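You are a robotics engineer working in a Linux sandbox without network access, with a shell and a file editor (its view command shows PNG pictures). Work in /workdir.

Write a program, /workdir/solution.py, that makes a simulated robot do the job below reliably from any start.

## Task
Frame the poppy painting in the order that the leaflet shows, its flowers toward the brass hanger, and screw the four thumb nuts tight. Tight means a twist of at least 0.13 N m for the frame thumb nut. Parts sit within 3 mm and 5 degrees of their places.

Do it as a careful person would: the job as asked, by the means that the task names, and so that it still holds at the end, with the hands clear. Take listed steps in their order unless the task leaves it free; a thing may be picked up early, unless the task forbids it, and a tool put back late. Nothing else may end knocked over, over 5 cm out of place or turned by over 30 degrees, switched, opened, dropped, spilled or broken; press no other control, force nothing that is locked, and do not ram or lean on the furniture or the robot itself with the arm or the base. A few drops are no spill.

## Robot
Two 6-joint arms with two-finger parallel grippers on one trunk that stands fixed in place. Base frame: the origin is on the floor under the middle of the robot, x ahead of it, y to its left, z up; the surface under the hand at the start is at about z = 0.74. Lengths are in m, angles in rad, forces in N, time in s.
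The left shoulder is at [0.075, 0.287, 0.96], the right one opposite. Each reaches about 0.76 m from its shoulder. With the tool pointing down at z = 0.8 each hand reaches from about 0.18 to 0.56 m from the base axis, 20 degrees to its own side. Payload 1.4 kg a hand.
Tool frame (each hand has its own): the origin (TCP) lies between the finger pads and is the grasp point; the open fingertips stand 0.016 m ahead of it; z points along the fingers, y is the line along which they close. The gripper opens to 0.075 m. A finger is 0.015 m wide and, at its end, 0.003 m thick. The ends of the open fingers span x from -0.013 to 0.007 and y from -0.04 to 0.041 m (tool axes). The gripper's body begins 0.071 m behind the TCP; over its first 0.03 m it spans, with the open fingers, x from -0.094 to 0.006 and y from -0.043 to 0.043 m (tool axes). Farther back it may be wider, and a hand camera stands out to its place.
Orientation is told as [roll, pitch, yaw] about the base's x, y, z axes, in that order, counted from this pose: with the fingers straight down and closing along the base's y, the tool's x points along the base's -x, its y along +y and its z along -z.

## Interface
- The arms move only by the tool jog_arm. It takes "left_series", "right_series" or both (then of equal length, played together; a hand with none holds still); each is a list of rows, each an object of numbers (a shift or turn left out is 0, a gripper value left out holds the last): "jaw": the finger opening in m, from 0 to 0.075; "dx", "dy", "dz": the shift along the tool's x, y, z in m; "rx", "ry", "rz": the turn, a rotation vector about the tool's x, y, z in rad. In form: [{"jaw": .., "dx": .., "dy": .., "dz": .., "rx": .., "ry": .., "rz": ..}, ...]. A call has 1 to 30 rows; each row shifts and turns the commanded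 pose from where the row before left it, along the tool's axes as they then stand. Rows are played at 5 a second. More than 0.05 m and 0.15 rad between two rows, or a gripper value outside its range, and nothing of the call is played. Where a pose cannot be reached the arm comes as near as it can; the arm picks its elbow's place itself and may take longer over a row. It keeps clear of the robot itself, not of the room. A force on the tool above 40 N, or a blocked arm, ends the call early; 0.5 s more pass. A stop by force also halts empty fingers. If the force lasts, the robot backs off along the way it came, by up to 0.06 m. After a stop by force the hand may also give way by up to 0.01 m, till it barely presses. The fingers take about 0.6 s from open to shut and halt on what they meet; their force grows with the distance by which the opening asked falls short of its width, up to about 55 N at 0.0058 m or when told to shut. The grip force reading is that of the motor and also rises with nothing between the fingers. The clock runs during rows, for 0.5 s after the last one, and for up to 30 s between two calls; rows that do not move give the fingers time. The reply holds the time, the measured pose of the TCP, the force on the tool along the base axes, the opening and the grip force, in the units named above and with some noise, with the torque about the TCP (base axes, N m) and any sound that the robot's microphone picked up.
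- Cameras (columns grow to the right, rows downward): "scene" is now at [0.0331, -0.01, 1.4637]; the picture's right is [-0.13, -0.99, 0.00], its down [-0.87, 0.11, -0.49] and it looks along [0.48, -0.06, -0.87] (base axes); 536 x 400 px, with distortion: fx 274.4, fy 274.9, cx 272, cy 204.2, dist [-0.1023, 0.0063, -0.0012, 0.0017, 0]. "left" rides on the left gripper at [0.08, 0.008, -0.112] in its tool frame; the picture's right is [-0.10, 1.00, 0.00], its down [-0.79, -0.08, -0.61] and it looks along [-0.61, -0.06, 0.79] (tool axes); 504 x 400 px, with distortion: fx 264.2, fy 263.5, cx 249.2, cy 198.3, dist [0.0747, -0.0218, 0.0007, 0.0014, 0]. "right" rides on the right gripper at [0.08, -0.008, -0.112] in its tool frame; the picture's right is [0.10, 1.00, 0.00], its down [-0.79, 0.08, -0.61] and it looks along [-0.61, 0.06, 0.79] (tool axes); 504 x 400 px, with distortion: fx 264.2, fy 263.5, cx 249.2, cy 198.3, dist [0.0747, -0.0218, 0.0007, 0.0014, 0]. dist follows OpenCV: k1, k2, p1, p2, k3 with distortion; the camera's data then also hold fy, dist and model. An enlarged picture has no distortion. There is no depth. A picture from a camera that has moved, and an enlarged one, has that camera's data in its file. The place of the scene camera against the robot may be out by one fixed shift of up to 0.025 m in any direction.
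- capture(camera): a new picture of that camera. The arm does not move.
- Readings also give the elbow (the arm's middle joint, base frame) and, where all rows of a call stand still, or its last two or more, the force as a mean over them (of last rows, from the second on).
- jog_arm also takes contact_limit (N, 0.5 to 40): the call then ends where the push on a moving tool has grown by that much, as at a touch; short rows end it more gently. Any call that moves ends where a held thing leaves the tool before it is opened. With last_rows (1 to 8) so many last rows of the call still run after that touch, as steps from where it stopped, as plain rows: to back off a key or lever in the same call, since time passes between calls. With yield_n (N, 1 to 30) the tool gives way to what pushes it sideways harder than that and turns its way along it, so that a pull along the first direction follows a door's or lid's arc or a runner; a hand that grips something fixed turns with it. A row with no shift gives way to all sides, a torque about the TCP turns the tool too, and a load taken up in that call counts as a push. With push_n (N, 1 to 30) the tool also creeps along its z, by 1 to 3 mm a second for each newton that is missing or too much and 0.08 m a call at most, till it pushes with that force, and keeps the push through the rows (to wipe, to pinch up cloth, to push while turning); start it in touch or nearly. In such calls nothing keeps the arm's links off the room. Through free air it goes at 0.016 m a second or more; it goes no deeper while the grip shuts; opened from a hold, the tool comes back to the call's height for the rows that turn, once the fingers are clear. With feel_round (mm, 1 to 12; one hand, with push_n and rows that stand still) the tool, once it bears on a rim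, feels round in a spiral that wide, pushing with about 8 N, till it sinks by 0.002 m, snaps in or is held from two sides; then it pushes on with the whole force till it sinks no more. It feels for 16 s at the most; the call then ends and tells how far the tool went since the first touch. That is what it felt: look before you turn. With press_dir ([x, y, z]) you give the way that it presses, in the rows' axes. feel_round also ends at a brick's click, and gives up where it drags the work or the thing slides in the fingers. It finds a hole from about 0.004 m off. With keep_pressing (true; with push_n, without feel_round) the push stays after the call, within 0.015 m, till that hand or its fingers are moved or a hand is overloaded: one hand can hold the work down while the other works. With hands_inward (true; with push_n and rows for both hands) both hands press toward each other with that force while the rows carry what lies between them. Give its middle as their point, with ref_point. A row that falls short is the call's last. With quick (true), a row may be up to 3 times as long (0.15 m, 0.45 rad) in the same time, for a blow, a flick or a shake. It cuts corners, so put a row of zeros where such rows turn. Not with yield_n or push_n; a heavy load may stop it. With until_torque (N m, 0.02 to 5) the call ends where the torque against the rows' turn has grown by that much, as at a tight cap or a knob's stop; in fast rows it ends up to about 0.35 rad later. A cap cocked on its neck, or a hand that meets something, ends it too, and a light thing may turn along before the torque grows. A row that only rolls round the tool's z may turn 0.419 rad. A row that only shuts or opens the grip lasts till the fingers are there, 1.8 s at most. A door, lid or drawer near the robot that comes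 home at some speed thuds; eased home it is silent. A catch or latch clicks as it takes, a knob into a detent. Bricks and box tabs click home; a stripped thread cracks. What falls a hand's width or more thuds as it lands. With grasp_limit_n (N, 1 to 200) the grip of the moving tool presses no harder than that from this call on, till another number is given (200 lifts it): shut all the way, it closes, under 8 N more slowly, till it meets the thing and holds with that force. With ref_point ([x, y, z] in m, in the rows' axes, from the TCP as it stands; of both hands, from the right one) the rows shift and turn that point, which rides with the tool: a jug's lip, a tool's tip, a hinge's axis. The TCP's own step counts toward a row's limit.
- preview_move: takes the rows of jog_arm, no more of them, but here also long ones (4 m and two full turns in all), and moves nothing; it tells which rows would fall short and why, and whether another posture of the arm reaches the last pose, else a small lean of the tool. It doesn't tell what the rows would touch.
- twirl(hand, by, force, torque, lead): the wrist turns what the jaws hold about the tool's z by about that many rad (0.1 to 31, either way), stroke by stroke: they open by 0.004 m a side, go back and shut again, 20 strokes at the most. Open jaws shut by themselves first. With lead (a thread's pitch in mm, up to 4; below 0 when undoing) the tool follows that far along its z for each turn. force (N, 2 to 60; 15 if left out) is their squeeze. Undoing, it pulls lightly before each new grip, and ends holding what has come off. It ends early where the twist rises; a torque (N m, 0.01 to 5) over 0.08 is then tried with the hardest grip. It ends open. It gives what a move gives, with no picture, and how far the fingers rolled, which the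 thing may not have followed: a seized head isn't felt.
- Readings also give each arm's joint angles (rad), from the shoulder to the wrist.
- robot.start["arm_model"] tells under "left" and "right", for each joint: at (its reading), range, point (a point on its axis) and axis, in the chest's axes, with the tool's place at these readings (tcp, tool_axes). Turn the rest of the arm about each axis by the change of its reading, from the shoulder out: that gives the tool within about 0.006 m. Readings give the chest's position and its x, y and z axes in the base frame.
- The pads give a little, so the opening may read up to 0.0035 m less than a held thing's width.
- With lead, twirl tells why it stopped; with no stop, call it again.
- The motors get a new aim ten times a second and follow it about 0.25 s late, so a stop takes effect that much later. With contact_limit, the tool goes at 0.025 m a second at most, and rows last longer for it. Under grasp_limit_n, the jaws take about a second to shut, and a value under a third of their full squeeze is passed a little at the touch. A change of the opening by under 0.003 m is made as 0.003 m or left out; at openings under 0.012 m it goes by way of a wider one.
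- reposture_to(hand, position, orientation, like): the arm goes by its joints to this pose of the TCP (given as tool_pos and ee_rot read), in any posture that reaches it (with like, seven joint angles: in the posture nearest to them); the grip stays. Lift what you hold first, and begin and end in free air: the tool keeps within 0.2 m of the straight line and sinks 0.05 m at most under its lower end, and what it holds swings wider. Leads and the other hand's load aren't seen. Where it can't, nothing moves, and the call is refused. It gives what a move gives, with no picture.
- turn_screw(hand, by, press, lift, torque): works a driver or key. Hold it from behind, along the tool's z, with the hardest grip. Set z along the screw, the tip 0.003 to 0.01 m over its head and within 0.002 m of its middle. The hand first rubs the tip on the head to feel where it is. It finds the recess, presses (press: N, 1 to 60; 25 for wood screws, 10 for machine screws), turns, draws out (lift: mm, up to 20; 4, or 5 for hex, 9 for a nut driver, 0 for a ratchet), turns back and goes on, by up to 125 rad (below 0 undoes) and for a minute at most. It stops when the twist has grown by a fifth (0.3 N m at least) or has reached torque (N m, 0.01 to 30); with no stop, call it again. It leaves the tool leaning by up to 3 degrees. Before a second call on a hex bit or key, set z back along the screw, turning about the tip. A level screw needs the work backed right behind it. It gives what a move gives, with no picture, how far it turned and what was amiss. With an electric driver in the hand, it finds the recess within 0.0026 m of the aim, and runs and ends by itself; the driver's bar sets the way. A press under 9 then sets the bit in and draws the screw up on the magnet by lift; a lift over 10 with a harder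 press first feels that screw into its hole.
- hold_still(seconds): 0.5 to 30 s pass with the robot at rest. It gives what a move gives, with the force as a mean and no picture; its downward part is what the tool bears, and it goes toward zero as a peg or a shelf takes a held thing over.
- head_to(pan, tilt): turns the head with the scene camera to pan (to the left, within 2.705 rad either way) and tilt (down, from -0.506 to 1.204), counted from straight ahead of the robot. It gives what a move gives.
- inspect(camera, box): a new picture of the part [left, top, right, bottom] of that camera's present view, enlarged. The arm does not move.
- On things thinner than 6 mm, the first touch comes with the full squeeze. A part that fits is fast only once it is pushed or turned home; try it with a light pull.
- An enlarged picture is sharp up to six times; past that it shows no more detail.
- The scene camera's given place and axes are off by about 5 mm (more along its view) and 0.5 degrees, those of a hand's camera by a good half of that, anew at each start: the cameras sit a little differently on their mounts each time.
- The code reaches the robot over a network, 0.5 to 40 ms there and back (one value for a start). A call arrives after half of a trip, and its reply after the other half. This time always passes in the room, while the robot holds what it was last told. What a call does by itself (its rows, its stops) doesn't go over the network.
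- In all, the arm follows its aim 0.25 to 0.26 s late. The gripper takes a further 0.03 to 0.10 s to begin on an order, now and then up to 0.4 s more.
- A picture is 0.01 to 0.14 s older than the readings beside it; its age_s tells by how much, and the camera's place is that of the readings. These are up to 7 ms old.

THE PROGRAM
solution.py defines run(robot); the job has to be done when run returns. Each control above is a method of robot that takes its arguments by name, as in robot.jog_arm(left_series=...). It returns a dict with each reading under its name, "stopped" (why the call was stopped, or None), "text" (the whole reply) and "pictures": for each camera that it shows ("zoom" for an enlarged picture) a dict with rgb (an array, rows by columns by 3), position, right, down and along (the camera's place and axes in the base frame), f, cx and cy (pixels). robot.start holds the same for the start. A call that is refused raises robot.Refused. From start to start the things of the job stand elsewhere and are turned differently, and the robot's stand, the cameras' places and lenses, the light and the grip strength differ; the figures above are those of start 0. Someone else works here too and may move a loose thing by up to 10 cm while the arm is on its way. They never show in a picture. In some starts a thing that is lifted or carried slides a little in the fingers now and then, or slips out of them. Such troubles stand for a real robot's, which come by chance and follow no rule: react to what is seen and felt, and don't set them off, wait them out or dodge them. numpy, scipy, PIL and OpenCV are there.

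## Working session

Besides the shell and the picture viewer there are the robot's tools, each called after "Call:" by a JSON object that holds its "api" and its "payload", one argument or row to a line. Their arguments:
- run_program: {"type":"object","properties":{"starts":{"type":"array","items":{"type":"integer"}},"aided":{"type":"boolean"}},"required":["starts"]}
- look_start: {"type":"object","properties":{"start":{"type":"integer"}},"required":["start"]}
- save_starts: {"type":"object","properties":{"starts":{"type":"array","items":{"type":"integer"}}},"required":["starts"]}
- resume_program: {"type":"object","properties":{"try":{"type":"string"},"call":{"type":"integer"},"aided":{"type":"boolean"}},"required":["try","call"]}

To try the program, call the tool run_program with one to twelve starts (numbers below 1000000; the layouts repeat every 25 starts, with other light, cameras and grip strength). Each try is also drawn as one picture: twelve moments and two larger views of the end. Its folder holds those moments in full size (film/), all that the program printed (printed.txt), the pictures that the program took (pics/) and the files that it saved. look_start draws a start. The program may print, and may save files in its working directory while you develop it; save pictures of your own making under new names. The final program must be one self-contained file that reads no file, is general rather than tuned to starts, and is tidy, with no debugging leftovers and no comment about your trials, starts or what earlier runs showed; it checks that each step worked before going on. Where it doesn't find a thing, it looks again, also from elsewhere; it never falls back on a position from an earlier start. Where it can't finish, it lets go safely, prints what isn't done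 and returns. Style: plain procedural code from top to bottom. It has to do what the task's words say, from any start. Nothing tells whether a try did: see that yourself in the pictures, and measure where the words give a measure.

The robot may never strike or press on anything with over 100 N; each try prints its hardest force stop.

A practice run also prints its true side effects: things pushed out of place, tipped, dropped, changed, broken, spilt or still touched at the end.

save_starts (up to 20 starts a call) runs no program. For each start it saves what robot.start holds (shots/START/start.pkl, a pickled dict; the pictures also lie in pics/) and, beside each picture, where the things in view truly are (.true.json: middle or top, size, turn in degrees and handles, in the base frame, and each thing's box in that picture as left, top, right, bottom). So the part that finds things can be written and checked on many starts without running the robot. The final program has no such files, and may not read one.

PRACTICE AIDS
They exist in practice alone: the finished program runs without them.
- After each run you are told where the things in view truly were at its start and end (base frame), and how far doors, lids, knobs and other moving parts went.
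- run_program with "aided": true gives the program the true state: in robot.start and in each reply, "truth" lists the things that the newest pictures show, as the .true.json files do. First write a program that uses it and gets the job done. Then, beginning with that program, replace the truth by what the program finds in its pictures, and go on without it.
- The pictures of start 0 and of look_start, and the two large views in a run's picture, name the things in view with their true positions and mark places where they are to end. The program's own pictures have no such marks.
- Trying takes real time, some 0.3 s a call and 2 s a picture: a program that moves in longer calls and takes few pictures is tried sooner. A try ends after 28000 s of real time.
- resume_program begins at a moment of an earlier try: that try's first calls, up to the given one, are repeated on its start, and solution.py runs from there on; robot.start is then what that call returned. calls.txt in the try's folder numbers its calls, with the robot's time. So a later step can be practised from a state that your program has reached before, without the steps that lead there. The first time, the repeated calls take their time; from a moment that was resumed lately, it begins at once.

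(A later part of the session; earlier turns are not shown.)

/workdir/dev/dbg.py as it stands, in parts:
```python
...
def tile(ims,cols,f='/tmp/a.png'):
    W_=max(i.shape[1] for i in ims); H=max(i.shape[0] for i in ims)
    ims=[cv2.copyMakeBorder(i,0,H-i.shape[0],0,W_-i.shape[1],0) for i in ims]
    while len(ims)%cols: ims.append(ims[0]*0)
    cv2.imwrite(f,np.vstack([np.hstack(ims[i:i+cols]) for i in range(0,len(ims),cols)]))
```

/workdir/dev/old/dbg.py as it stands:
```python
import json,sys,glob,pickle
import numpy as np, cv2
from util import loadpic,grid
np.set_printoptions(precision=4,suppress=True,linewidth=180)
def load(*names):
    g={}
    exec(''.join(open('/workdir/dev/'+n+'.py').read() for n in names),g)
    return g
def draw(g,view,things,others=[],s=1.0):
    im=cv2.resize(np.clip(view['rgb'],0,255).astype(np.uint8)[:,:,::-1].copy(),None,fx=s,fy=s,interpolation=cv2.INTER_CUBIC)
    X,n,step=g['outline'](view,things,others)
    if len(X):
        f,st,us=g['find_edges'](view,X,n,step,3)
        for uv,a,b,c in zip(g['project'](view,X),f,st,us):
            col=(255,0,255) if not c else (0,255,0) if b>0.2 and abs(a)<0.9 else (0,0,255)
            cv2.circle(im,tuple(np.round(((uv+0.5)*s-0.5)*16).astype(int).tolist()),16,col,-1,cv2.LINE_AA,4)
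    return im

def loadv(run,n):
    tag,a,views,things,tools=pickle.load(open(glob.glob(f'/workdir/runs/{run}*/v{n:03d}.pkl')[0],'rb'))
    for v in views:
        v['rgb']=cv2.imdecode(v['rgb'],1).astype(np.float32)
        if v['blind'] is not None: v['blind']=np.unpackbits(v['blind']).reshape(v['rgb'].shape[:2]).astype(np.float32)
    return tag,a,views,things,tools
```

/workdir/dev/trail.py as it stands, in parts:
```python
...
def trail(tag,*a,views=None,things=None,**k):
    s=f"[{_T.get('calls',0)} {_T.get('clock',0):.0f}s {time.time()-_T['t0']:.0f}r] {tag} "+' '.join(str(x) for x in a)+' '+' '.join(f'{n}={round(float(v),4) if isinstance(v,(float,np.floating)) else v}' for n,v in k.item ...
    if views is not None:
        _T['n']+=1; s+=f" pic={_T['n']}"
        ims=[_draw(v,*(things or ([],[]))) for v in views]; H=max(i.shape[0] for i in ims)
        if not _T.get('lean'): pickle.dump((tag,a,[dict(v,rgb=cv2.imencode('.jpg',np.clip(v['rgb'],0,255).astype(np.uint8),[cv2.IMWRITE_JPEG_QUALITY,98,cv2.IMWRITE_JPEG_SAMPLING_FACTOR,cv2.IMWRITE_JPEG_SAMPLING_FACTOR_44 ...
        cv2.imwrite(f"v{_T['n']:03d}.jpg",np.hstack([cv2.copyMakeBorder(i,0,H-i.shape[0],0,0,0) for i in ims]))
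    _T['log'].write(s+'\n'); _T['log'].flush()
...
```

```bash
cd /workdir/runs; grep -h -B1 "SEAT" 045_start12[024]/trail.txt 045_start125/trail.txt 045_start128/trail.txt | grep -v "^--" | sed -E 's/^\[[^]]*\] //; s/\[0\.[0-9]+, 0\.[0-9, .]*\] share/share/; s/back \(array.*//' | cut -c1-170 | paste - - | sed -E 's/TRUE (\w+) \[[^]]*\] yaw [-0-9.]+//' | cut -c1-210
```

```text
 tilt 0 [0.748, 0.751] in back [0.2 0.  9. ] 	SEAT painting over [-1.58 -1.14 -0.42 -0.86] high [ 0.16 -0.05 -0.09  0.12] share=0.9758 count=243 pic=42
 tilt 0 [0.751, 0.754] in back [-0.8 -0.  12. ] 	SEAT red over [-0.3  -0.88 -1.72 -1.15] high [-0.92 -0.83 -2.87 -2.97] share=0.6227 count=280 pic=64
 tilt 0 [0.754, 0.757] in back [-0.8  1.  15. ] 	SEAT cream over [-0.86 -1.31 -1.14 -0.69] high [-0.39 -0.49 -0.37 -0.27] share=0.9198 count=495 pic=86
 tilt 2 [0.757, 0.766] in back [-0.8  1.  22. ] 	SEAT gilt over [-0.11 -1.16 -2.01 -0.84] high [ 5.24  2.64 -0.65  1.95] share=0.5933 count=442 pic=112
 tilt 0 [0.757, 0.76] in back [-0.8 -0.  18. ] 	SEAT gilt over [-0.16 -0.83 -1.84 -1.17] high [-0.39 -0.16  0.34  0.11] share=0.8025 count=506 pic=128
 tilt 0 [0.76, 0.762] in back [-0.6  1.  21. ] 	SEAT pane over [-0.62 -1.05 -1.39 -0.95] high [ 0.16 -0.34 -0.52 -0.02] share=0.8503 count=486 pic=149
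locate left share=0.8095 count=120 off=[-0.08  0.01 -0.04  2.07  0.13 -0.03] pic=179	SEAT frame [0.82 0.3  0.65 0.74]  pic=180
 tilt 0 [0.748, 0.751] in back [ 0.7 -0.   9. ] 	SEAT painting over [-1.17 -1.29 -0.83 -0.71] high [ 0.16  0.55  0.01 -0.38] share=0.897 count=274 pic=40
 tilt 0 [0.751, 0.754] in back [ 0.8 -1.  12. ] 	SEAT red over [-1.46 -0.47 -0.54 -1.56] high [-2.75 -1.04 -1.63 -3.34] share=0.6607 count=294 pic=60
 tilt 0 [0.754, 0.757] in back [ 0.7 -0.  15. ] 	SEAT cream over [-1.74 -1.23 -0.26 -0.77] high [-0.31 -0.71 -0.66 -0.26] share=0.9644 count=471 pic=100
 tilt 0 [0.757, 0.76] in back [ 0.8 -1.  18. ] 	SEAT gilt over [-1.7  -0.49 -0.3  -1.51] high [-0.38 -0.4  -0.52 -0.5 ] share=0.8188 count=454 pic=122
 tilt 2 [0.76, 0.766] in back [-0.4  0.8 23. ] 	SEAT pane over [-0.82 -1.86 -1.19 -0.18] high [1.57 0.16 1.72 3.13] share=0.9131 count=475 pic=146
 tilt 0 [0.76, 0.762] in back [-1.3 -0.3 21. ] 	SEAT pane over [-0.51 -0.53 -1.49 -1.47] high [-0.03  0.16 -0.2  -0.4 ] share=0.8732 count=369 pic=162
locate left share=0.9381 count=199 off=[-0.27  0.29 -0.51 -0.6   2.46 -1.04] pic=187	SEAT frame [0.83 0.82 0.65 0.74]  pic=188
 tilt 0 [0.748, 0.751] in back [0.6 1.  9. ] 	SEAT painting over [-1.15 -1.08 -0.85 -0.92] high [ 0.02 -0.09 -0.05  0.06] share=0.8963 count=246 pic=40
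 tilt 5 [0.751, 0.766] in back [ 0.6  1.  19. ] 	SEAT red over [-2.31 -1.29 -0.11 -0.71] high [ 0.39  5.97 11.58  6.01] share=0.7377 count=530 pic=63
 tilt 0 [0.751, 0.754] in back [ 0.6 -0.  12. ] 	SEAT red over [-1.41 -1.1  -0.59 -0.94] high [-2.04 -0.46 -1.66 -3.25] share=0.6183 count=290 pic=81
 tilt 0 [0.754, 0.757] in back [ 0.6  1.  15. ] 	SEAT cream over [-1.84 -1.43 -0.16 -0.57] high [-0.28 -0.67 -0.65 -0.26] share=0.9134 count=490 pic=103
 tilt 2 [0.757, 0.766] in back [ 1.6 -0.1 22. ] 	SEAT gilt over [-1.59 -1.72 -0.5  -0.28] high [-0.81  1.94  4.24  1.5 ] share=0.6806 count=510 pic=125
 tilt 0 [0.757, 0.76] in back [-0.4  0.  18. ] 	SEAT gilt over [-0.31 -1.55 -1.69 -0.45] high [-0.3  -0.24 -0.52 -0.58] share=0.8131 count=527 pic=142
 tilt 1 [0.76, 0.766] in back [ 0.6 -0.  23. ] 	SEAT pane over [-1.95 -0.58 -0.1  -1.42] high [-0.26  2.03  3.66  1.37] share=0.8112 count=414 pic=164
 tilt 0 [0.76, 0.762] in back [-1.5 -1.  21. ] 	SEAT pane over [-0.12 -0.61 -1.88 -1.39] high [-0.26  0.28  0.24 -0.29] share=0.9261 count=433 pic=178
locate left share=0.9302 count=161 off=[ 0.06 -0.04 -0.06 -0.52  1.18 -0.42] pic=275	SEAT frame [0.84 0.79 0.58 0.76]  pic=276
 tilt 0 [0.748, 0.751] in back [-0.4 -0.   9. ] 	SEAT painting over [-0.98 -0.76 -1.03 -1.24] high [-0.18 -0.08  0.27  0.17] share=0.9024 count=226 pic=40
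 tilt 0 [0.751, 0.754] in back [ 0.6  1.  12. ] 	SEAT red over [-1.52 -1.78 -0.48 -0.24] high [-2.68 -0.87 -1.52 -3.33] share=0.5957 count=280 pic=62
 tilt 0 [0.754, 0.757] in back [ 0.6  1.  15. ] 	SEAT cream over [-1.83 -1.48 -0.17 -0.53] high [-0.33 -0.74 -0.69 -0.28] share=0.9215 count=483 pic=87
 tilt 3 [0.757, 0.769] in back [ 8.7 -1.6 23. ] 	SEAT gilt over [-9.12  0.4   6.96 -2.48] high [0.31 4.36 5.92 1.87] share=0.6191 count=493 pic=115
 tilt 3 [0.757, 0.766] in back [-0.3 -1.  22. ] 	SEAT gilt over [-0.52  0.03 -1.48 -2.2 ] high [ 2.04  5.3   2.42 -0.84] share=0.6979 count=505 pic=129
 tilt 0 [0.757, 0.76] in back [-0.4  1.  18. ] 	SEAT gilt over [-0.32 -1.56 -1.68 -0.44] high [-0.28 -0.19 -0.27 -0.37] share=0.7812 count=436 pic=145
 tilt 0 [0.76, 0.762] in back [-0.2 -0.  21. ] 	SEAT pane over [-0.36 -0.73 -1.64 -1.27] high [-0.37  0.18  0.19 -0.36] share=0.9007 count=385 pic=171
locate left share=0.9247 count=135 off=[ 0.11  0.02  0.06  1.82  0.23 -1.71] pic=208	SEAT frame [0.82 0.77 0.52 0.75]  pic=209
 tilt 0 [0.748, 0.751] in back [ 0.2 -0.7  9. ] 	SEAT painting over [-1.   -0.76 -1.   -1.24] high [0.15 0.12 0.01 0.05] share=0.873 count=222 pic=40
 tilt 0 [0.751, 0.754] in back [ 1.6  0.7 12. ] 	SEAT red over [-1.6  -1.6  -0.4  -0.46] high [-1.32  0.29 -1.62 -3.23] share=0.5336 count=279 pic=62
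 tilt 0 [0.754, 0.757] in back [ 0.9 -0.  15. ] 	SEAT cream over [-1.8  -1.19 -0.2  -0.81] high [-0.14 -0.47 -0.58 -0.25] share=0.9184 count=498 pic=82
 tilt 0 [0.763, 0.766] in back [-6.1 -5.8 25. ] 	SEAT gilt over [ 5.09  4.52 -7.14 -6.55] high [2.84 3.5  5.4  4.75] share=0.5731 count=448 pic=114
 tilt 3 [0.757, 0.767] in back [ 1.  -5.7 22. ] 	SEAT gilt over [-1.16  4.71 -0.86 -6.82] high [ 1.41  4.39  2.57 -0.4 ] share=0.7132 count=472 pic=131
 tilt 0 [0.757, 0.76] in back [ 0.9 -0.  18. ] 	SEAT gilt over [-1.69 -0.46 -0.31 -1.57] high [-0.71 -1.93 -0.89  0.33] share=0.7615 count=464 pic=149
 tilt 0 [0.76, 0.762] in back [-0.5 -0.  21. ] 	SEAT pane over [-0.76 -1.35 -1.24 -0.66] high [-0.11  0.26  0.01 -0.35] share=0.8475 count=452 pic=173
locate left share=0.8204 count=137 off=[-0.1  -0.17 -0.14 -0.61  0.44  1.36] pic=201	SEAT frame [0.73 0.77 0.8  0.64]  pic=202
```

```bash
cd /workdir/runs; sed -n 335,351p 045_start124/trail.txt | cut -c1-200; echo; sed -n 630,700p 045_start123/trail.txt | grep -v "locate\|spot \|refit" | cut -c1-200; echo; sed -n 436,490p 045_start128/trail.txt | grep -v "locate\|spot \|refit" | cut -c1-200
```

```text
[255 477s 668r] refit frame [-0.    0.   -0.    0.08  0.02 -0.02] share=0.9538 count=127 pic=195
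[255 477s 668r] over frame [ 0.   -0.04  0.82 -2.43  0.13 -1.62] 
[255 477s 668r] over frame [ 0.   -0.04  0.82 -2.43  0.13 -1.62] 
[255 477s 668r] MARK frame_over call 255 
[257 479s 671r] locate left share=0.7368 count=28 off=[ 0.44 -0.3   0.51  0.4  -0.32 -0.4 ] pic=196
[257 479s 671r] refit frame [-0.01 -0.04 -0.06 -1.5  -0.14 -0.05] share=0.9385 count=125 pic=197
[257 479s 671r] tops [44.42 44.21 44.3  44.51] 
[258 479s 672r] TRUE frame [0.484, -0.022, 0.79] yaw -88.0 tilt 0 [0.784, 0.797] in back [ 0.6 -0.  50. ] back (array([484., -21.]), -88.0) 
[259 481s 675r] travel left [424.81 -10.89 828.84] lift=0.0 room=0.002 margin=0.3357
[261 483s 677r] locate left share=0.3059 count=26 off=[ -0.73   1.95  -0.77  19.52  -5.81 -19.67] pic=198
[261 483s 677r] locate left share=0.4096 count=34 off=[-1.9   1.67 -0.97  1.34  1.26 -0.48] pic=199
[261 483s 677r] refit back [ 3.07 -3.06  0.   -0.   -0.   -2.2 ] share=0.4474 count=34 pic=200
[261 483s 677r] locate left share=0.4533 count=34 off=[ 0.34 -0.58 -0.4   0.82  0.16 -0.53] pic=201
[261 483s 677r] refit back [-8.04 -5.96  0.    0.    0.   84.89] share=0.3253 count=27 pic=202
[261 483s 677r] locate left share=0.2436 count=19 off=[ 0.61 -0.55 -1.65  0.73  0.96 -1.59] pic=203
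[261 483s 677r] SETBACK the back is not where it was 
[261 483s 677r] MARK setback0 call 261 

[500 886s 1267r] nut seen [ 0.13 -0.38  0.6 ] clarity=1.0 score=0.5707 pic=370
[501 889s 1277r] jaw 0.0205 0.022 6.7 
[504 893s 1296r] TRUE nut [0.326, 0.099, 0.782] yaw -29.0 tilt 0 [0.776, 0.789] back [424. 144.] 62.0 
[506 896s 1304r] nut seen [-0.81 -0.07 -0.54] clarity=1.0 score=0.5782 pic=371
[507 898s 1312r] jaw 0.0198 0.022 56.7 
[508 899s 1317r] TURN 1 5.55 2.625585421882379 twist=0.09 rise=[0.01] jaw=0.0195
[509 900s 1323r] TURN 1 5.60 2.325585421882379 twist=0.14 rise=[0.06] jaw=0.0195
[510 901s 1328r] TURN 1 5.64 2.0255854218823792 twist=0.12 rise=[0.03] jaw=0.0195
[511 903s 1338r] TURN 1 5.69 1.7255854218823792 twist=0.11 rise=[0.01] jaw=0.0195
[512 904s 1344r] TURN 1 5.74 1.4255854218823791 twist=0.11 rise=[0.] jaw=0.0195
[513 906s 1351r] TURN 1 5.79 1.125585421882379 twist=0.1 rise=[-0.01] jaw=0.0195
[514 907s 1356r] TURN 1 5.83 0.825585421882379 twist=0.13 rise=[0.02] jaw=0.0195
[515 908s 1364r] TURN 1 5.88 0.525585421882379 twist=0.09 rise=[-0.02] jaw=0.0192
[516 909s 1369r] TURN 1 5.93 0.225585421882379 twist=0.15 rise=[0.04] jaw=0.0192
[517 910s 1373r] TURN 1 5.96 0.06558542188237901 twist=0.12 rise=[0.01] jaw=0.0192
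[518 911s 1378r] TURN 1 5.98 -0.094414578117621 twist=0.1 rise=[-0.01] jaw=0.0192
[519 912s 1384r] TURN 1 6.01 -0.254414578117621 twist=0.1 rise=[-0.01] jaw=0.0192
[520 913s 1388r] TURN 1 6.03 -0.41441457811762106 twist=0.18 rise=[0.07] jaw=0.0192
[521 914s 1391r] TURN 1 6.06 -0.5744145781176211 twist=0.14 rise=[0.03] jaw=0.0192
[522 915s 1396r] TURN 1 6.08 -0.7344145781176211 twist=0.17 rise=[0.06] jaw=0.0192
[523 916s 1401r] TURN 1 6.11 -0.8944145781176212 twist=0.22 rise=[0.11] jaw=0.0192
[525 917s 1405r] TRUE nut [0.323, 0.102, 0.782] yaw 108.0 tilt 0 [0.775, 0.788] back [423. 138.] 57.0 
[527 920s 1414r] nut seen [-4.16  3.6   0.34] clarity=1.0 score=0.5124 pic=372
[528 922s 1420r] jaw 0.0202 0.022 57.1 
[531 924s 1428r] TURN 1 6.13 2.7655854218823785 twist=0.25 rise=[0.18 0.15 0.13] jaw=0.0202
[532 925s 1432r] TURN 1 6.16 2.6055854218823784 twist=0.25 rise=[0.13] jaw=0.0202
[535 928s 1444r] TURN 1 6.18 2.4455854218823783 twist=0.22 rise=[0.18 0.15 0.1 ] jaw=0.0202
[538 930s 1455r] TURN 1 6.21 2.285585421882378 twist=0.21 rise=[0.16 0.14 0.09] jaw=0.0202
[539 931s 1459r] TURN 1 6.24 2.125585421882378 twist=0.25 rise=[0.13] jaw=0.0202
[540 932s 1464r] TURN 1 6.26 1.965585421882378 twist=0.25 rise=[0.13] jaw=0.0202
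[543 934s 1474r] TURN 1 6.29 1.8055854218823781 twist=0.27 rise=[0.25 0.14 0.15] jaw=0.0202
[543 934s 1474r] SETBACK the frame turns along with a nut 
[543 934s 1474r] MARK setback2 call 543 
[546 939s 1480r] travel right [ 190. -470. 1000.] lift=0.0 room=0.002 margin=0.3464
[556 946s 1494r] nut at [316.15 118.35 778.  ] [-1.45 -1.49  0.  ] [0. 0. 1.] [0.92 0.81 0.54] score=0.9186 pic=379
[557 946s 1497r] nut at [ 472. -224.  740.] [ 0.3  -0.39  0.  ] [0. 0. 1.] [0.93 0.78 0.64] score=0.9284 pic=380
[558 946s 1499r] nut at [542. -42. 740.] [1.49 1.15 0.  ] [0. 0. 1.] [0.94 0.78 0.68] score=0.9402 pic=381
[559 946s 1500r] nut at [ 418. -234.  740.] [-0.5  -0.81  0.  ] [0. 0. 1.] [0.93 0.8  0.59] score=0.9298 pic=382
[559 946s 1500r] SURVEY []  pic=383
[559 946s 1500r] SCREW 1 0.26 2.941262458066329 -0.8984618963211961 
[559 946s 1500r] travel right [312.29 116.81 860.58] lift=0.0 room=0.002 margin=0.3996
[561 958s 1506r] nut seen [ 0.88  2.32 -2.96] clarity=0.9806 score=0.9571 pic=384
[563 960s 1508r] nut seen [-0.25 -0.03  0.23] clarity=0.9833 score=1.0234 pic=385
[565 961s 1510r] nut seen [ 0.99 -0.9   0.03] clarity=0.9806 score=1.031 pic=386
[566 962s 1511r] straddle [-1.73  0.33  0.67  1.89  3.2   0.81] 
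[568 964s 1512r] nut seen [-2.42 -2.67  0.66] clarity=0.9333 score=1.0122 pic=387
[570 966s 1515r] nut seen [-3.65  2.04  1.08] clarity=0.9528 score=0.9402 pic=388
[572 968s 1517r] nut seen [-6.88 -0.91  0.  ] clarity=1.0 score=0.4265 pic=389
[572 968s 1517r] shifts [-2.42 -2.67  0.66  0.    0.    0.   -3.65  2.04  1.08 -6.88 -0.91  0.  ] 
[573 970s 1523r] jaw 0.0202 0.022 56.9 
[574 971s 1526r] TURN 1 6.31 2.7812624580663288 twist=0.23 rise=[0.15] jaw=0.0195
[577 973s 1535r] TURN 1 6.34 2.6212624580663286 twist=0.28 rise=[0.35 0.21 0.16] jaw=0.0192
[579 974s 1538r] TRUE nut [0.321, 0.115, 0.782] yaw 40.0 tilt 0 [0.775, 0.788] back [420.  73.] 15.0 
[580 976s 1540r] MARK nut0_tight call 580 
[580 976s 1540r] travel right [ 190. -470. 1000.] lift=0.0 room=0.002 margin=0.3464

[367 638s 950r] TURN 3 5.55 2.456614345429684 twist=0.14 rise=[0.06] jaw=0.0194
[368 639s 954r] TURN 3 5.60 2.156614345429684 twist=0.04 rise=[-0.07] jaw=0.0194
[369 640s 959r] TURN 3 5.64 1.8566143454296842 twist=0.09 rise=[0.01] jaw=0.0194
[370 642s 965r] TURN 3 5.69 1.5566143454296841 twist=0.09 rise=[0.01] jaw=0.0194
[371 643s 970r] TURN 3 5.74 1.256614345429684 twist=0.04 rise=[-0.05] jaw=0.0194
[372 644s 976r] TURN 3 5.79 0.956614345429684 twist=0.1 rise=[0.02] jaw=0.0191
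[373 646s 982r] TURN 3 5.83 0.656614345429684 twist=0.08 rise=[-0.01] jaw=0.0191
[374 647s 987r] TURN 3 5.88 0.356614345429684 twist=0.11 rise=[0.03] jaw=0.0191
[375 648s 991r] TURN 3 5.93 0.05661434542968402 twist=0.12 rise=[0.03] jaw=0.0191
[376 649s 995r] TURN 3 5.96 -0.10338565457031598 twist=0.15 rise=[0.06] jaw=0.0191
[377 650s 998r] TURN 3 5.98 -0.263385654570316 twist=0.14 rise=[0.05] jaw=0.0191
[378 651s 1001r] TURN 3 6.01 -0.42338565457031596 twist=0.21 rise=[0.11] jaw=0.0191
[381 654s 1009r] TURN 3 6.03 -0.583385654570316 twist=0.26 rise=[0.26 0.19 0.16] jaw=0.0194
[384 656s 1016r] TURN 3 6.06 -0.743385654570316 twist=0.25 rise=[0.18 0.18 0.14] jaw=0.0194
[387 658s 1023r] TURN 3 6.08 -0.903385654570316 twist=0.2 rise=[0.18 0.14 0.09] jaw=0.0194
[390 661s 1030r] TURN 3 6.11 -1.063385654570316 twist=0.27 rise=[0.17 0.14 0.16] jaw=0.0194
[392 662s 1032r] TRUE nut [0.398, 0.072, 0.782] yaw 10.0 tilt 0 [0.775, 0.788] back [503.  53.] -153.0 
[394 665s 1035r] nut seen [1.19 3.57 1.4 ] clarity=0.9556 score=0.9197 pic=239
[395 667s 1039r] jaw 0.0202 0.022 58.0 
[396 668s 1042r] TURN 3 6.13 2.5966143454296837 twist=0.21 rise=[0.09] jaw=0.0202
[399 670s 1048r] TURN 3 6.16 2.4366143454296836 twist=0.25 rise=[0.22 0.17 0.13] jaw=0.0202
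[402 673s 1055r] TURN 3 6.18 2.2766143454296834 twist=0.27 rise=[0.25 0.18 0.15] jaw=0.0202
[402 673s 1055r] SETBACK the frame turns along with a nut 
[402 673s 1055r] MARK setback1 call 402 
[405 677s 1063r] travel right [ 190. -470. 1000.] lift=0.0 room=0.002 margin=0.3299
[416 686s 1083r] nut at [405.67  76.81 778.  ] [-2.34 -0.85  0.  ] [0. 0. 1.] [0.89 0.8  0.51] score=0.8935 pic=246
[417 686s 1086r] nut at [ 548. -340.  740.] [0.79 0.02 0.  ] [0. 0. 1.] [0.96 0.79 0.74] score=0.9578 pic=247
[418 686s 1089r] nut at [ 626. -172.  740.] [ 0.26 -1.27  0.  ] [0. 0. 1.] [0.96 0.78 0.74] score=0.9574 pic=248
[419 686s 1091r] nut at [ 334. -308.  740.] [ 0.55 -0.55 -0.  ] [0. 0. 1.] [0.93 0.81 0.59] score=0.9286 pic=249
[419 686s 1091r] SURVEY []  pic=250
[419 686s 1091r] SCREW 3 0.26 2.748346257722841 -1.091378096664684 
[419 686s 1091r] travel right [401.59  76.04 860.63] lift=0.0 room=0.002 margin=0.2493
[421 698s 1096r] nut seen [ 0.42  0.11 -2.24] clarity=0.95 score=0.9682 pic=251
[423 700s 1099r] nut seen [-0.67  0.49  1.35] clarity=0.8944 score=1.0133 pic=252
[425 701s 1101r] nut seen [-0.29  0.39  0.33] clarity=0.8806 score=1.0156 pic=253
[426 702s 1102r] straddle [ 0.29  2.01  0.02  1.59 -4.66  2.4 ] 
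[428 704s 1104r] nut seen [-2.03 -2.4   0.57] clarity=0.8528 score=1.0147 pic=254
[430 706s 1109r] nut seen [-2.14  0.57 -0.54] clarity=0.9361 score=0.9766 pic=255
[432 708s 1111r] nut seen [-4.72 -0.83 -0.46] clarity=1.0 score=0.8587 pic=256
[432 708s 1111r] shifts [-2.03 -2.4   0.57  0.    0.    0.   -2.14  0.57 -0.54 -4.72 -0.83 -0.46] 
[433 710s 1117r] jaw 0.0205 0.022 58.9 
[434 711s 1119r] TURN 3 6.21 2.588346257722841 twist=-0.07 rise=[-0.15] jaw=0.0198
[437 714s 1129r] TURN 3 6.24 2.4283462577228407 twist=0.25 rise=[0.28 0.22 0.2 ] jaw=0.0194
[439 715s 1133r] TRUE nut [0.402, 0.074, 0.782] yaw -16.0 tilt 0 [0.775, 0.788] back [490.  13.] -177.0 
```

```bash
cd /workdir/runs; sed -n 950,975p 045_start123/trail.txt | cut -c1-200; echo; sed -n 722,746p 045_start125/trail.txt | cut -c1-200; echo; sed -n 825,847p 045_start127/trail.txt | cut -c1-200; echo; sed -n 840,852p 045_start128/trail.txt | cut -c1-200; echo; sed -n 210,227p 045_start126/trail.txt | cut -c1-200
```

```text
[920 1454s 2657r] down 2.5019547288571697 
[921 1455s 2659r] down 2.7077309909534497 
[922 1456s 2660r] down 0.0969458605760698 
[923 1457s 2661r] down 0.1897097038038309 
[925 1460s 2663r] travel right [ 190. -470. 1000.] lift=0.0 room=0.002 margin=0.3464
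[934 1466s 2671r] spot back [414.32 162.44] -128.00000000000003 score=0.6937
[934 1466s 2672r] refit back [ 0.01  0.03  0.    0.   -0.   -0.56] share=0.8214 count=253 pic=489
[934 1466s 2672r] refit painting rest [-0.02  0.03 -0.    0.    0.   -1.84] share=0.5405 count=60 pic=490
[934 1466s 2673r] refit red rest [ 0.02  0.13 -0.   -0.    0.   -2.21] share=0.5446 count=61 pic=491
[934 1466s 2673r] refit cream rest [-0.21 -0.04 -0.    0.   -0.    0.18] share=0.4917 count=59 pic=492
[934 1466s 2673r] refit gilt rest [-0.07  0.17 -0.   -0.    0.    2.87] share=0.6907 count=67 pic=493
[934 1466s 2673r] refit pane rest [ 0.16  0.13 -0.   -0.    0.   -0.25] share=0.5361 count=52 pic=494
[934 1466s 2674r] spot nut [492. -18.] score=0.7901
[935 1466s 2676r] nut at [492. -18. 740.] [-0.71 -0.89  0.  ] [0. 0. 1.] [0.92 0.78 0.62] score=0.9195 pic=495
[935 1466s 2676r] spot nut [496. 100.] score=0.175
[935 1466s 2676r] SURVEY []  pic=496
[935 1466s 2677r] NUT nut 3 [491.29 -18.89 740.  ] [0. 0. 1.] 1.0 0.26 0.26 
[935 1466s 2677r] travel right [487.81 -21.16 825.58] lift=0.0 room=0.002 margin=0.3228
[937 1477s 2681r] nut seen [ 0.53  2.15 -1.45] clarity=0.9417 score=0.9316 pic=497
[939 1479s 2683r] nut seen [ 7.74 -0.43 -0.77] clarity=0.0 score=0.0 pic=498
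[941 1480s 2685r] nut seen [-1.1  10.08 -4.7 ] clarity=0.0 score=0.0 pic=499
[942 1481s 2685r] straddle [ 0.05 -0.35 -0.3   1.67  2.67  0.12] 
[943 1485s 2687r] jaw 0.0 0.022 0.1 
[943 1485s 2687r] SETBACK the fingers did not close on the part 
[943 1485s 2687r] MARK setback3 call 943 
[946 1490s 2690r] travel right [ 190. -470. 1000.] lift=0.0 room=0.002 margin=0.3464

[708 1072s 1742r] TRUE nut [0.552, -0.148, 0.785] yaw -82.0 tilt 0 [0.779, 0.792] back [490. -61.] -92.0 
[710 1074s 1745r] nut seen [ 0.09 -1.05  0.44] clarity=0.8944 score=1.0258 pic=351
[711 1077s 1752r] jaw 0.0209 0.022 6.9 
[714 1081s 1766r] TRUE nut [0.552, -0.148, 0.785] yaw 92.0 tilt 0 [0.778, 0.791] back [490. -61.] -92.0 
[716 1083s 1769r] nut seen [-1.1  -0.17 -0.46] clarity=0.8778 score=1.0017 pic=352
[717 1087s 1777r] jaw 0.0197 0.022 10.8 
[720 1091s 1789r] TRUE nut [0.553, -0.148, 0.785] yaw -94.0 tilt 0 [0.778, 0.791] back [490. -61.] -92.0 
[722 1093s 1792r] nut seen [0.46 0.12 0.3 ] clarity=0.8722 score=1.0128 pic=353
[723 1096s 1800r] jaw 0.02 0.022 6.9 
[726 1100s 1814r] TRUE nut [0.553, -0.148, 0.784] yaw 85.0 tilt 0 [0.778, 0.791] back [490. -61.] -92.0 
[728 1102s 1817r] nut seen [ 0.62  0.15 -0.04] clarity=0.8833 score=1.0053 pic=354
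[729 1106s 1825r] jaw 0.02 0.022 10.0 
[732 1110s 1841r] TRUE nut [0.553, -0.148, 0.784] yaw -95.0 tilt 0 [0.777, 0.79] back [491. -61.] -92.0 
[734 1112s 1844r] nut seen [-0.47 -0.04 -0.12] clarity=0.8806 score=1.0037 pic=355
[735 1115s 1852r] jaw 0.0203 0.022 7.2 
[738 1119s 1868r] TRUE nut [0.553, -0.148, 0.783] yaw 85.0 tilt 0 [0.777, 0.79] back [491. -61.] -92.0 
[740 1121s 1871r] nut seen [ 0.44 -0.19  0.89] clarity=0.8833 score=1.0156 pic=356
[741 1125s 1878r] jaw 0.0197 0.022 9.3 
[744 1129s 1892r] TRUE nut [0.553, -0.148, 0.783] yaw -94.0 tilt 0 [0.776, 0.789] back [491. -61.] -92.0 
[746 1131s 1894r] nut seen [ 1.34 -0.13 -0.79] clarity=0.8667 score=1.0024 pic=357
[747 1135s 1901r] jaw 0.0 0.022 0.0 
[747 1135s 1901r] SETBACK the fingers did not close on the part 
[747 1135s 1901r] MARK setback0 call 747 
[750 1139s 1905r] stopped right why=['right hand out of reach, approached as far as the arm can: row 2 (row 2: joint 4 at its end (1 is at the shoulder); short by 0.008 m and 0.0 rad)']
[751 1140s 1906r] travel right [ 190. -470. 1000.] lift=0.0 room=0.002 margin=0.3205

[824 1263s 2354r] down 0.10092532064076565 
[825 1264s 2356r] down 0.20092058196508056 
[827 1267s 2358r] travel right [ 190. -470. 1000.] lift=0.0 room=0.002 margin=0.335
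[836 1271s 2368r] spot back [422.25 -72.72] -64.0 score=0.6534
[836 1271s 2368r] refit back [ 0.01 -0.    0.   -0.   -0.   -0.03] share=0.7893 count=223 pic=382
[836 1271s 2368r] refit painting rest [ 0.12 -0.05 -0.   -0.    0.    1.58] share=0.5382 count=134 pic=383
[836 1271s 2369r] refit red rest [ 0.02  0.   -0.    0.    0.   -0.39] share=0.4574 count=43 pic=384
[836 1271s 2369r] refit cream rest [ 0.02  0.04 -0.    0.    0.    0.81] share=0.4951 count=51 pic=385
[836 1271s 2369r] refit gilt rest [ 0.07  0.08 -0.   -0.    0.    4.31] share=0.4661 count=55 pic=386
[836 1271s 2369r] refit pane rest [-0.64  1.54  0.    0.    0.   10.47] share=0.4528 count=48 pic=387
[836 1271s 2369r] spot nut [ 420. -364.] score=0.7192
[837 1271s 2373r] nut at [ 420. -364.  740.] [-0.58 -0.75  0.  ] [0. 0. 1.] [0.97 0.81 0.67] score=0.9702 pic=388
[837 1271s 2373r] spot nut [514. -32.] score=0.2311
[837 1271s 2373r] SURVEY []  pic=389
[837 1271s 2373r] NUT nut 3 [ 419.42 -364.75  740.  ] [0. 0. 1.] 1.0 0.26 0.26 
[837 1271s 2373r] travel right [ 415.33 -364.01  825.58] lift=0.0 room=0.002 margin=0.8306
[839 1279s 2379r] nut seen [ 2.01 -3.73 -2.  ] clarity=0.9528 score=0.934 pic=390
[841 1281s 2382r] nut seen [ 55.32  -3.67 -49.06] clarity=0.0 score=0.0 pic=391
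[843 1282s 2384r] nut seen [ 22.7    0.36 -19.14] clarity=0.0 score=0.0 pic=392
[844 1283s 2385r] straddle [ 0.07  0.96 -0.46  1.11 -1.96 -2.2 ] 
[845 1286s 2388r] jaw 0.0 0.022 2.0 
[845 1286s 2388r] SETBACK the fingers did not close on the part 
[845 1286s 2388r] MARK setback0 call 845 

[882 1326s 2517r] nut seen [-0.01  0.59  1.14] clarity=0.9528 score=1.0301 pic=405
[883 1327s 2519r] straddle [-1.78  2.84  1.11  6.21  4.9  -0.11] 
[885 1328s 2521r] nut seen [-3.14 -1.32  0.57] clarity=0.9528 score=0.9644 pic=406
[887 1331s 2524r] nut seen [-2.44  0.98  1.86] clarity=0.8972 score=1.0174 pic=407
[889 1332s 2527r] nut seen [-2.92 -0.88  2.57] clarity=0.9083 score=0.9576 pic=408
[889 1332s 2527r] shifts [-3.14 -1.32  0.57  0.    0.    0.   -2.44  0.98  1.86 -2.92 -0.88  2.57] 
[890 1336s 2533r] jaw 0.0218 0.022 4.9 
[891 1337s 2540r] stopped right why=stopped in row 5 (right hand): the held thing left the tool; the commanded pose is now the measured one
[893 1338s 2543r] TRUE nut [0.497, -0.101, 0.786] yaw 132.0 tilt 0 [0.78, 0.793] back [491.   6.] 56.0 
[895 1342s 2546r] nut seen [-0.38  0.45 -0.22] clarity=0.8917 score=0.951 pic=409
[896 1345s 2553r] jaw 0.0213 0.022 7.3 
[899 1350s 2568r] TRUE nut [0.496, -0.101, 0.786] yaw -87.0 tilt 0 [0.779, 0.792] back [491.   5.] 56.0 
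[901 1352s 2571r] nut seen [-0.38 -0.54 -0.12] clarity=0.9028 score=0.9788 pic=410

[150 288s 404r] SEAT gilt over [-0.   -1.01 -2.   -1.01] high [-0.58 -1.14  0.03  0.59] [0.67, 0.67, 0.69, 0.69, 0.7, 0.71, 0.71, 0.67, 0.65, 0.65] share=0.7134 count=475 pic=111
[150 288s 404r] MARK gilt call 150 
[150 288s 404r] WAY pane right 0.6856539047207939 0 [38.   18.   14.   44.    0.46] 0.28 
[150 288s 404r] travel left [ 210.  350. 1000.] lift=0.0 room=0.002 margin=0.2273
[151 294s 406r] travel right [314.25 289.75 805.37] lift=0.015 room=0.002 margin=0.5016
[154 304s 414r] locate right share=0.7269 count=170 off=[  3.4    5.1   -5.01  10.83 -15.66   5.37] pic=112
[154 304s 414r] refit pane [-0.29  0.09 -0.   -0.   -0.    5.46] share=0.637 count=96 pic=113
[154 304s 414r] locate right share=0.6667 count=98 off=[-0.79 -0.92  0.79  1.57  2.19  0.3 ] pic=114
[154 304s 414r] refit pane [ 1.26 -0.24  0.    0.    0.   23.9 ] share=0.7746 count=112 pic=115
[154 304s 414r] locate right share=0.7832 count=114 off=[ 1.06  0.98 -0.93 -0.51 -0.82 -0.43] pic=116
[154 304s 414r] SOUGHT pane [ 1.32  0.55  0.    0.    0.   -6.1 ] 
[156 306s 417r] locate right share=0.6398 count=103 off=[ 1.98 -0.58 -0.28 -0.07  0.25 -1.68] pic=117
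[159 309s 422r] locate right share=0.6194 count=97 off=[  5.67 -10.45  -0.48   5.86  -0.06  -2.94] pic=118
[159 309s 422r] scooped [ -9.73   7.32  -9.55 -29.35  17.11  15.48] 
[161 313s 426r] nipped 0.0 0.011375427518080608 
[163 317s 428r] closed 0.0 
[163 317s 428r] SETBACK the fingers missed the pane 
[163 317s 428r] MARK setback0 call 163 
```

```bash
cd /workdir/runs; cat > /tmp/tight.py <<'E'
import re,glob,sys
for f in sorted(glob.glob('/workdir/runs/%s*/trail.txt'%sys.argv[1])):
    L=open(f).read().split('\n'); print(f.split('/')[3])
    cur=[];tr=[]
    for l in L:
        if ' TURN ' in l:
            m=re.search(r'TURN \d ([\d.]+) .*twist=([-\d.]+) rise=\[([^\]]*)\]',l); cur.append((m[1],'/'.join('%d'%round(100*float(x)) for x in m[3].split())))
        if 'TRUE nut ' in l:
            m=re.search(r'yaw ([-\d.]+).*back \[(.*)\] ([-\d.]+)',l); tr.append((float(m[1]),m[2],float(m[3])))
            if cur: cur.append((None,'|%d|'%float(m[3])))
        if '_tight' in l:
            print('  ',cur[-2][0],'back',tr[0][2],tr[-1][2],' '.join(c[1] for c in cur[-14:])); cur=[];tr=[]
E
python3 /tmp/tight.py 045
```

```text
045_start107
   6.16 back 20.0 16.0 0 -3 -5 -5 -3 -3 -3 5 11 20/17/18 |24| 22/16/16 29/18/20 |16|
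   6.16 back 16.0 12.0 -1 1 -1 1 -1 1 -3 15/9/8 13 -2 |13| 26/15/14 29/21/20 |12|
   6.16 back -141.0 -146.0 -1 7 5 0 1 0 9 -4 14 20/14/12 |-144| 18/20/17 38/32/27 |-146|
   6.11 back -146.0 -139.0 -2 5 5 -3 4 -1 -1 -1 -5 -3 8 6 27/19/18 |-139|
045_start116
   6.20 back -92.0 -93.0 -1 -4 -3 |-93| -3 -3 0 -3 0 4 6 17/13/12 26/21/19 |-93|
   6.11 back -93.0 -88.0 -5 -1 1 2 -6 2 -2 -1 4 5 10 17/18/20 28/21/21 |-88|
   6.15 back -88.0 -91.0 |-90| 1 0 -5 4 2 -1 0 -1 7 4 13 27/20/17 |-91|
   6.35 back -48.0 -50.0 -2 2 -5 -1 -1 2 1 2 6 4 5 |-50| 30/17/17 |-50|
045_start119
   6.20 back 23.0 21.0 -1 -3 -3 |25| 2 -1 3 0 0 5 4 24/17/12 23/22/17 |21|
   6.13 back 21.0 14.0 -3 -4 -2 -1 0 6 |18| 2 -2 3 8 23/17/14 31/22/23 |14|
   6.18 back -131.0 -139.0 3 -3 1 3 |-135| 0 3 6 12 6 8 26/19/16 43/20/20 |-139|
   6.23 back -138.0 -138.0 -5 -1 |-137| -7 2 -1 -3 1 4 4 11 17/16/18 26/21/19 |-138|
045_start120
   6.20 back -92.0 -93.0 -2 -1 1 |-91| 0 2 -5 -2 2 1 3 8 25/18/19 |-93|
   6.20 back 130.0 129.0 0 -1 2 |129| 1 1 3 1 -1 8 14 20/21/16 34/14/21 |129|
   6.15 back 129.0 130.0 1 -1 4 -1 -2 |131| 0 2 1 1 8 17/12/12 34/21/21 |130|
   6.20 back 45.0 44.0 2 0 -4 -3 1 -4 -2 7 13 19/18/13 4 2 33/20/20 |44|
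045_start121
045_start122
   6.13 back -98.0 -101.0 2 1 1 -2 -2 2 7 12 20/18/18 5 8 |-100| 23/25/22 |-101|
   6.10 back -101.0 -98.0 0 3 -1 2 0 -1 1 |-98| -1 -4 2 11 28/22/19 |-98|
   6.15 back -98.0 -102.0 2 0 0 5 -1 |-99| -3 -2 1 1 19/12/13 12 46/29/31 |-102|
   6.13 back -59.0 -57.0 -1 -1 0 2 5 -4 |-57| -3 5 -1 10 18/17/13 26/29/28 |-57|
045_start123
   6.34 back 60.0 15.0 3 6 11 |57| 18/15/13 13 18/15/10 16/14/9 13 13 25/14/15 15 35/21/16 |15|
   6.15 back 15.0 11.0 -8 0 1 -3 1 |14| -3 -1 2 8 12 22/19/17 42/30/26 |11|
   6.21 back -120.0 -130.0 0 3 0 7 -1 16/10/8 22/14/13 5 |-124| 6 11 20/18/16 32/23/21 |-130|
   6.16 back -130.0 -129.0 -4 -3 4 -2 1 0 -1 0 0 17/11/4 |-128| 18/14/15 30/25/24 |-129|
045_start124
   6.13 back -88.0 -85.0 6 -1 0 -1 -2 2 |-85| 2 -1 1 4 15 24/23/17 |-85|
   6.13 back -85.0 -89.0 -2 -2 -4 -2 1 1 |-88| -1 -2 2 -1 16/15/16 29/21/23 |-89|
   6.20 back -89.0 -94.0 -6 -3 -3 |-93| -5 0 2 11 16/7/8 1 20/14/17 21/17/18 40/31/27 |-94|
   6.23 back -37.0 -35.0 -4 4 |-35| -3 -1 -1 -1 3 3 9 0 20/16/14 29/28/25 |-35|
045_start125
   6.13 back -93.0 -91.0 1 -3 -2 -1 1 1 -1 -3 5 7 25/20/17 |-91| 26/22/33 |-91|
   6.13 back -91.0 -91.0 -2 1 -1 0 3 0 4 5 -12 12 24/18/19 |-91| 27/25/26 |-91|
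   6.20 back -91.0 -92.0 0 3 3 1 4 0 0 2 1 12 8 14 35/26/22 |-92|
   5.93 back -35.0 -32.0 -5 5 -2 0 0 4 6 14 25/22/22 |-32|
045_start126
   6.21 back -101.0 -101.0 -5 1 1 2 -1 -2 3 1 1 7 17/6/6 16/17/11 25/25/23 |-101|
   6.25 back 96.0 76.0 0 |98| 0 -1 1 1 -1 15 24/16/14 21/21/17 18/18/10 23/20/15 28/27/21 |76|
   6.18 back 76.0 78.0 |78| 0 -3 -4 1 3 -2 0 1 6 3 21/13/12 26/22/21 |78|
   6.13 back 78.0 75.0 2 0 |75| -2 0 1 1 3 2 -2 4 7 30/16/17 |75|
045_start127
   6.10 back -104.0 -109.0 0 -2 2 -7 2 -2 0 |-108| -4 9 12 19/13/15 26/25/23 |-109|
   6.20 back -109.0 -110.0 3 2 -4 |-110| 1 2 2 3 6 15/8/7 -4 14 26/22/23 |-110|
   6.08 back -110.0 -110.0 |-109| 3 0 3 0 6 1 4 4 -3 4 20/16/11 25/23/20 |-110|
   6.13 back -65.0 -64.0 0 -2 0 -3 -3 0 |-64| -4 -2 2 13 11 26/23/22 |-64|
045_start128
   6.24 back -136.0 -177.0 6 5 11 26/19/16 18/18/14 18/14/9 17/14/16 |-153| 9 22/17/13 25/18/15 -15 28/22/20 |-177|
   6.16 back -177.0 171.0 4 5 -1 4 1 4 1 5 10 24/16/18 |-176| 19/9/14 26/21/21 |171|
   6.18 back 69.0 56.0 3 -1 7 -5 0 1 7 14 22/18/15 |70| 25/20/15 22/20/18 25/19/19 |56|
   6.52 back 56.0 55.0 -2 -8 1 2 -2 2 0 1 2 1 1 14 30/19/14 |55|
```

```bash
cd /workdir/dev; python3 - <<'E'
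import cv2,numpy as np
from dbg import tile
L=[('123',497),('123',498),('123',499),('127',390),('127',391),('127',392),('125',356),('125',357),('126',112),('126',117),('126',118),('121',113)]
ims=[]
for r,k in L:
    im=cv2.imread(f'/workdir/runs/045_start{r}/v{k:03d}.jpg'); im=cv2.resize(im,None,fx=0.85,fy=0.85,interpolation=cv2.INTER_AREA); cv2.putText(im,f'{r}:{k}',(4,16),0,0.55,(255,255,255),2); ims.append(im)
tile(ims,3)
E
grep -n "TRUE nut\|nut at" ../runs/045_start123/trail.txt | sed -n '/^9[7-9][0-9]:/p' | head -3; sed -n 846,870p ../runs/045_start127/trail.txt | grep "nut at"; sed -n 745,750p ../runs/045_start125/calls.txt | cut -c1-400
```

```text
984:[956 1496s 2701r] nut at [500.  36. 740.] [-0.36 -0.02  0.  ] [0. 0. 1.] [0.92 0.77 0.64] score=0.9223 pic=506
[858 1296s 2406r] nut at [ 418. -442.  740.] [0. 0. 0.] [0. 0. 1.] [0.99 0.81 0.73] score=0.9884 pic=399
745 1131.0 s jog_arm
746 1131.0 s inspect
747 1135.0 s jog_arm
748 1136.3 s jog_arm
749 1138.0 s jog_arm
750 1138.9 s jog_arm
```

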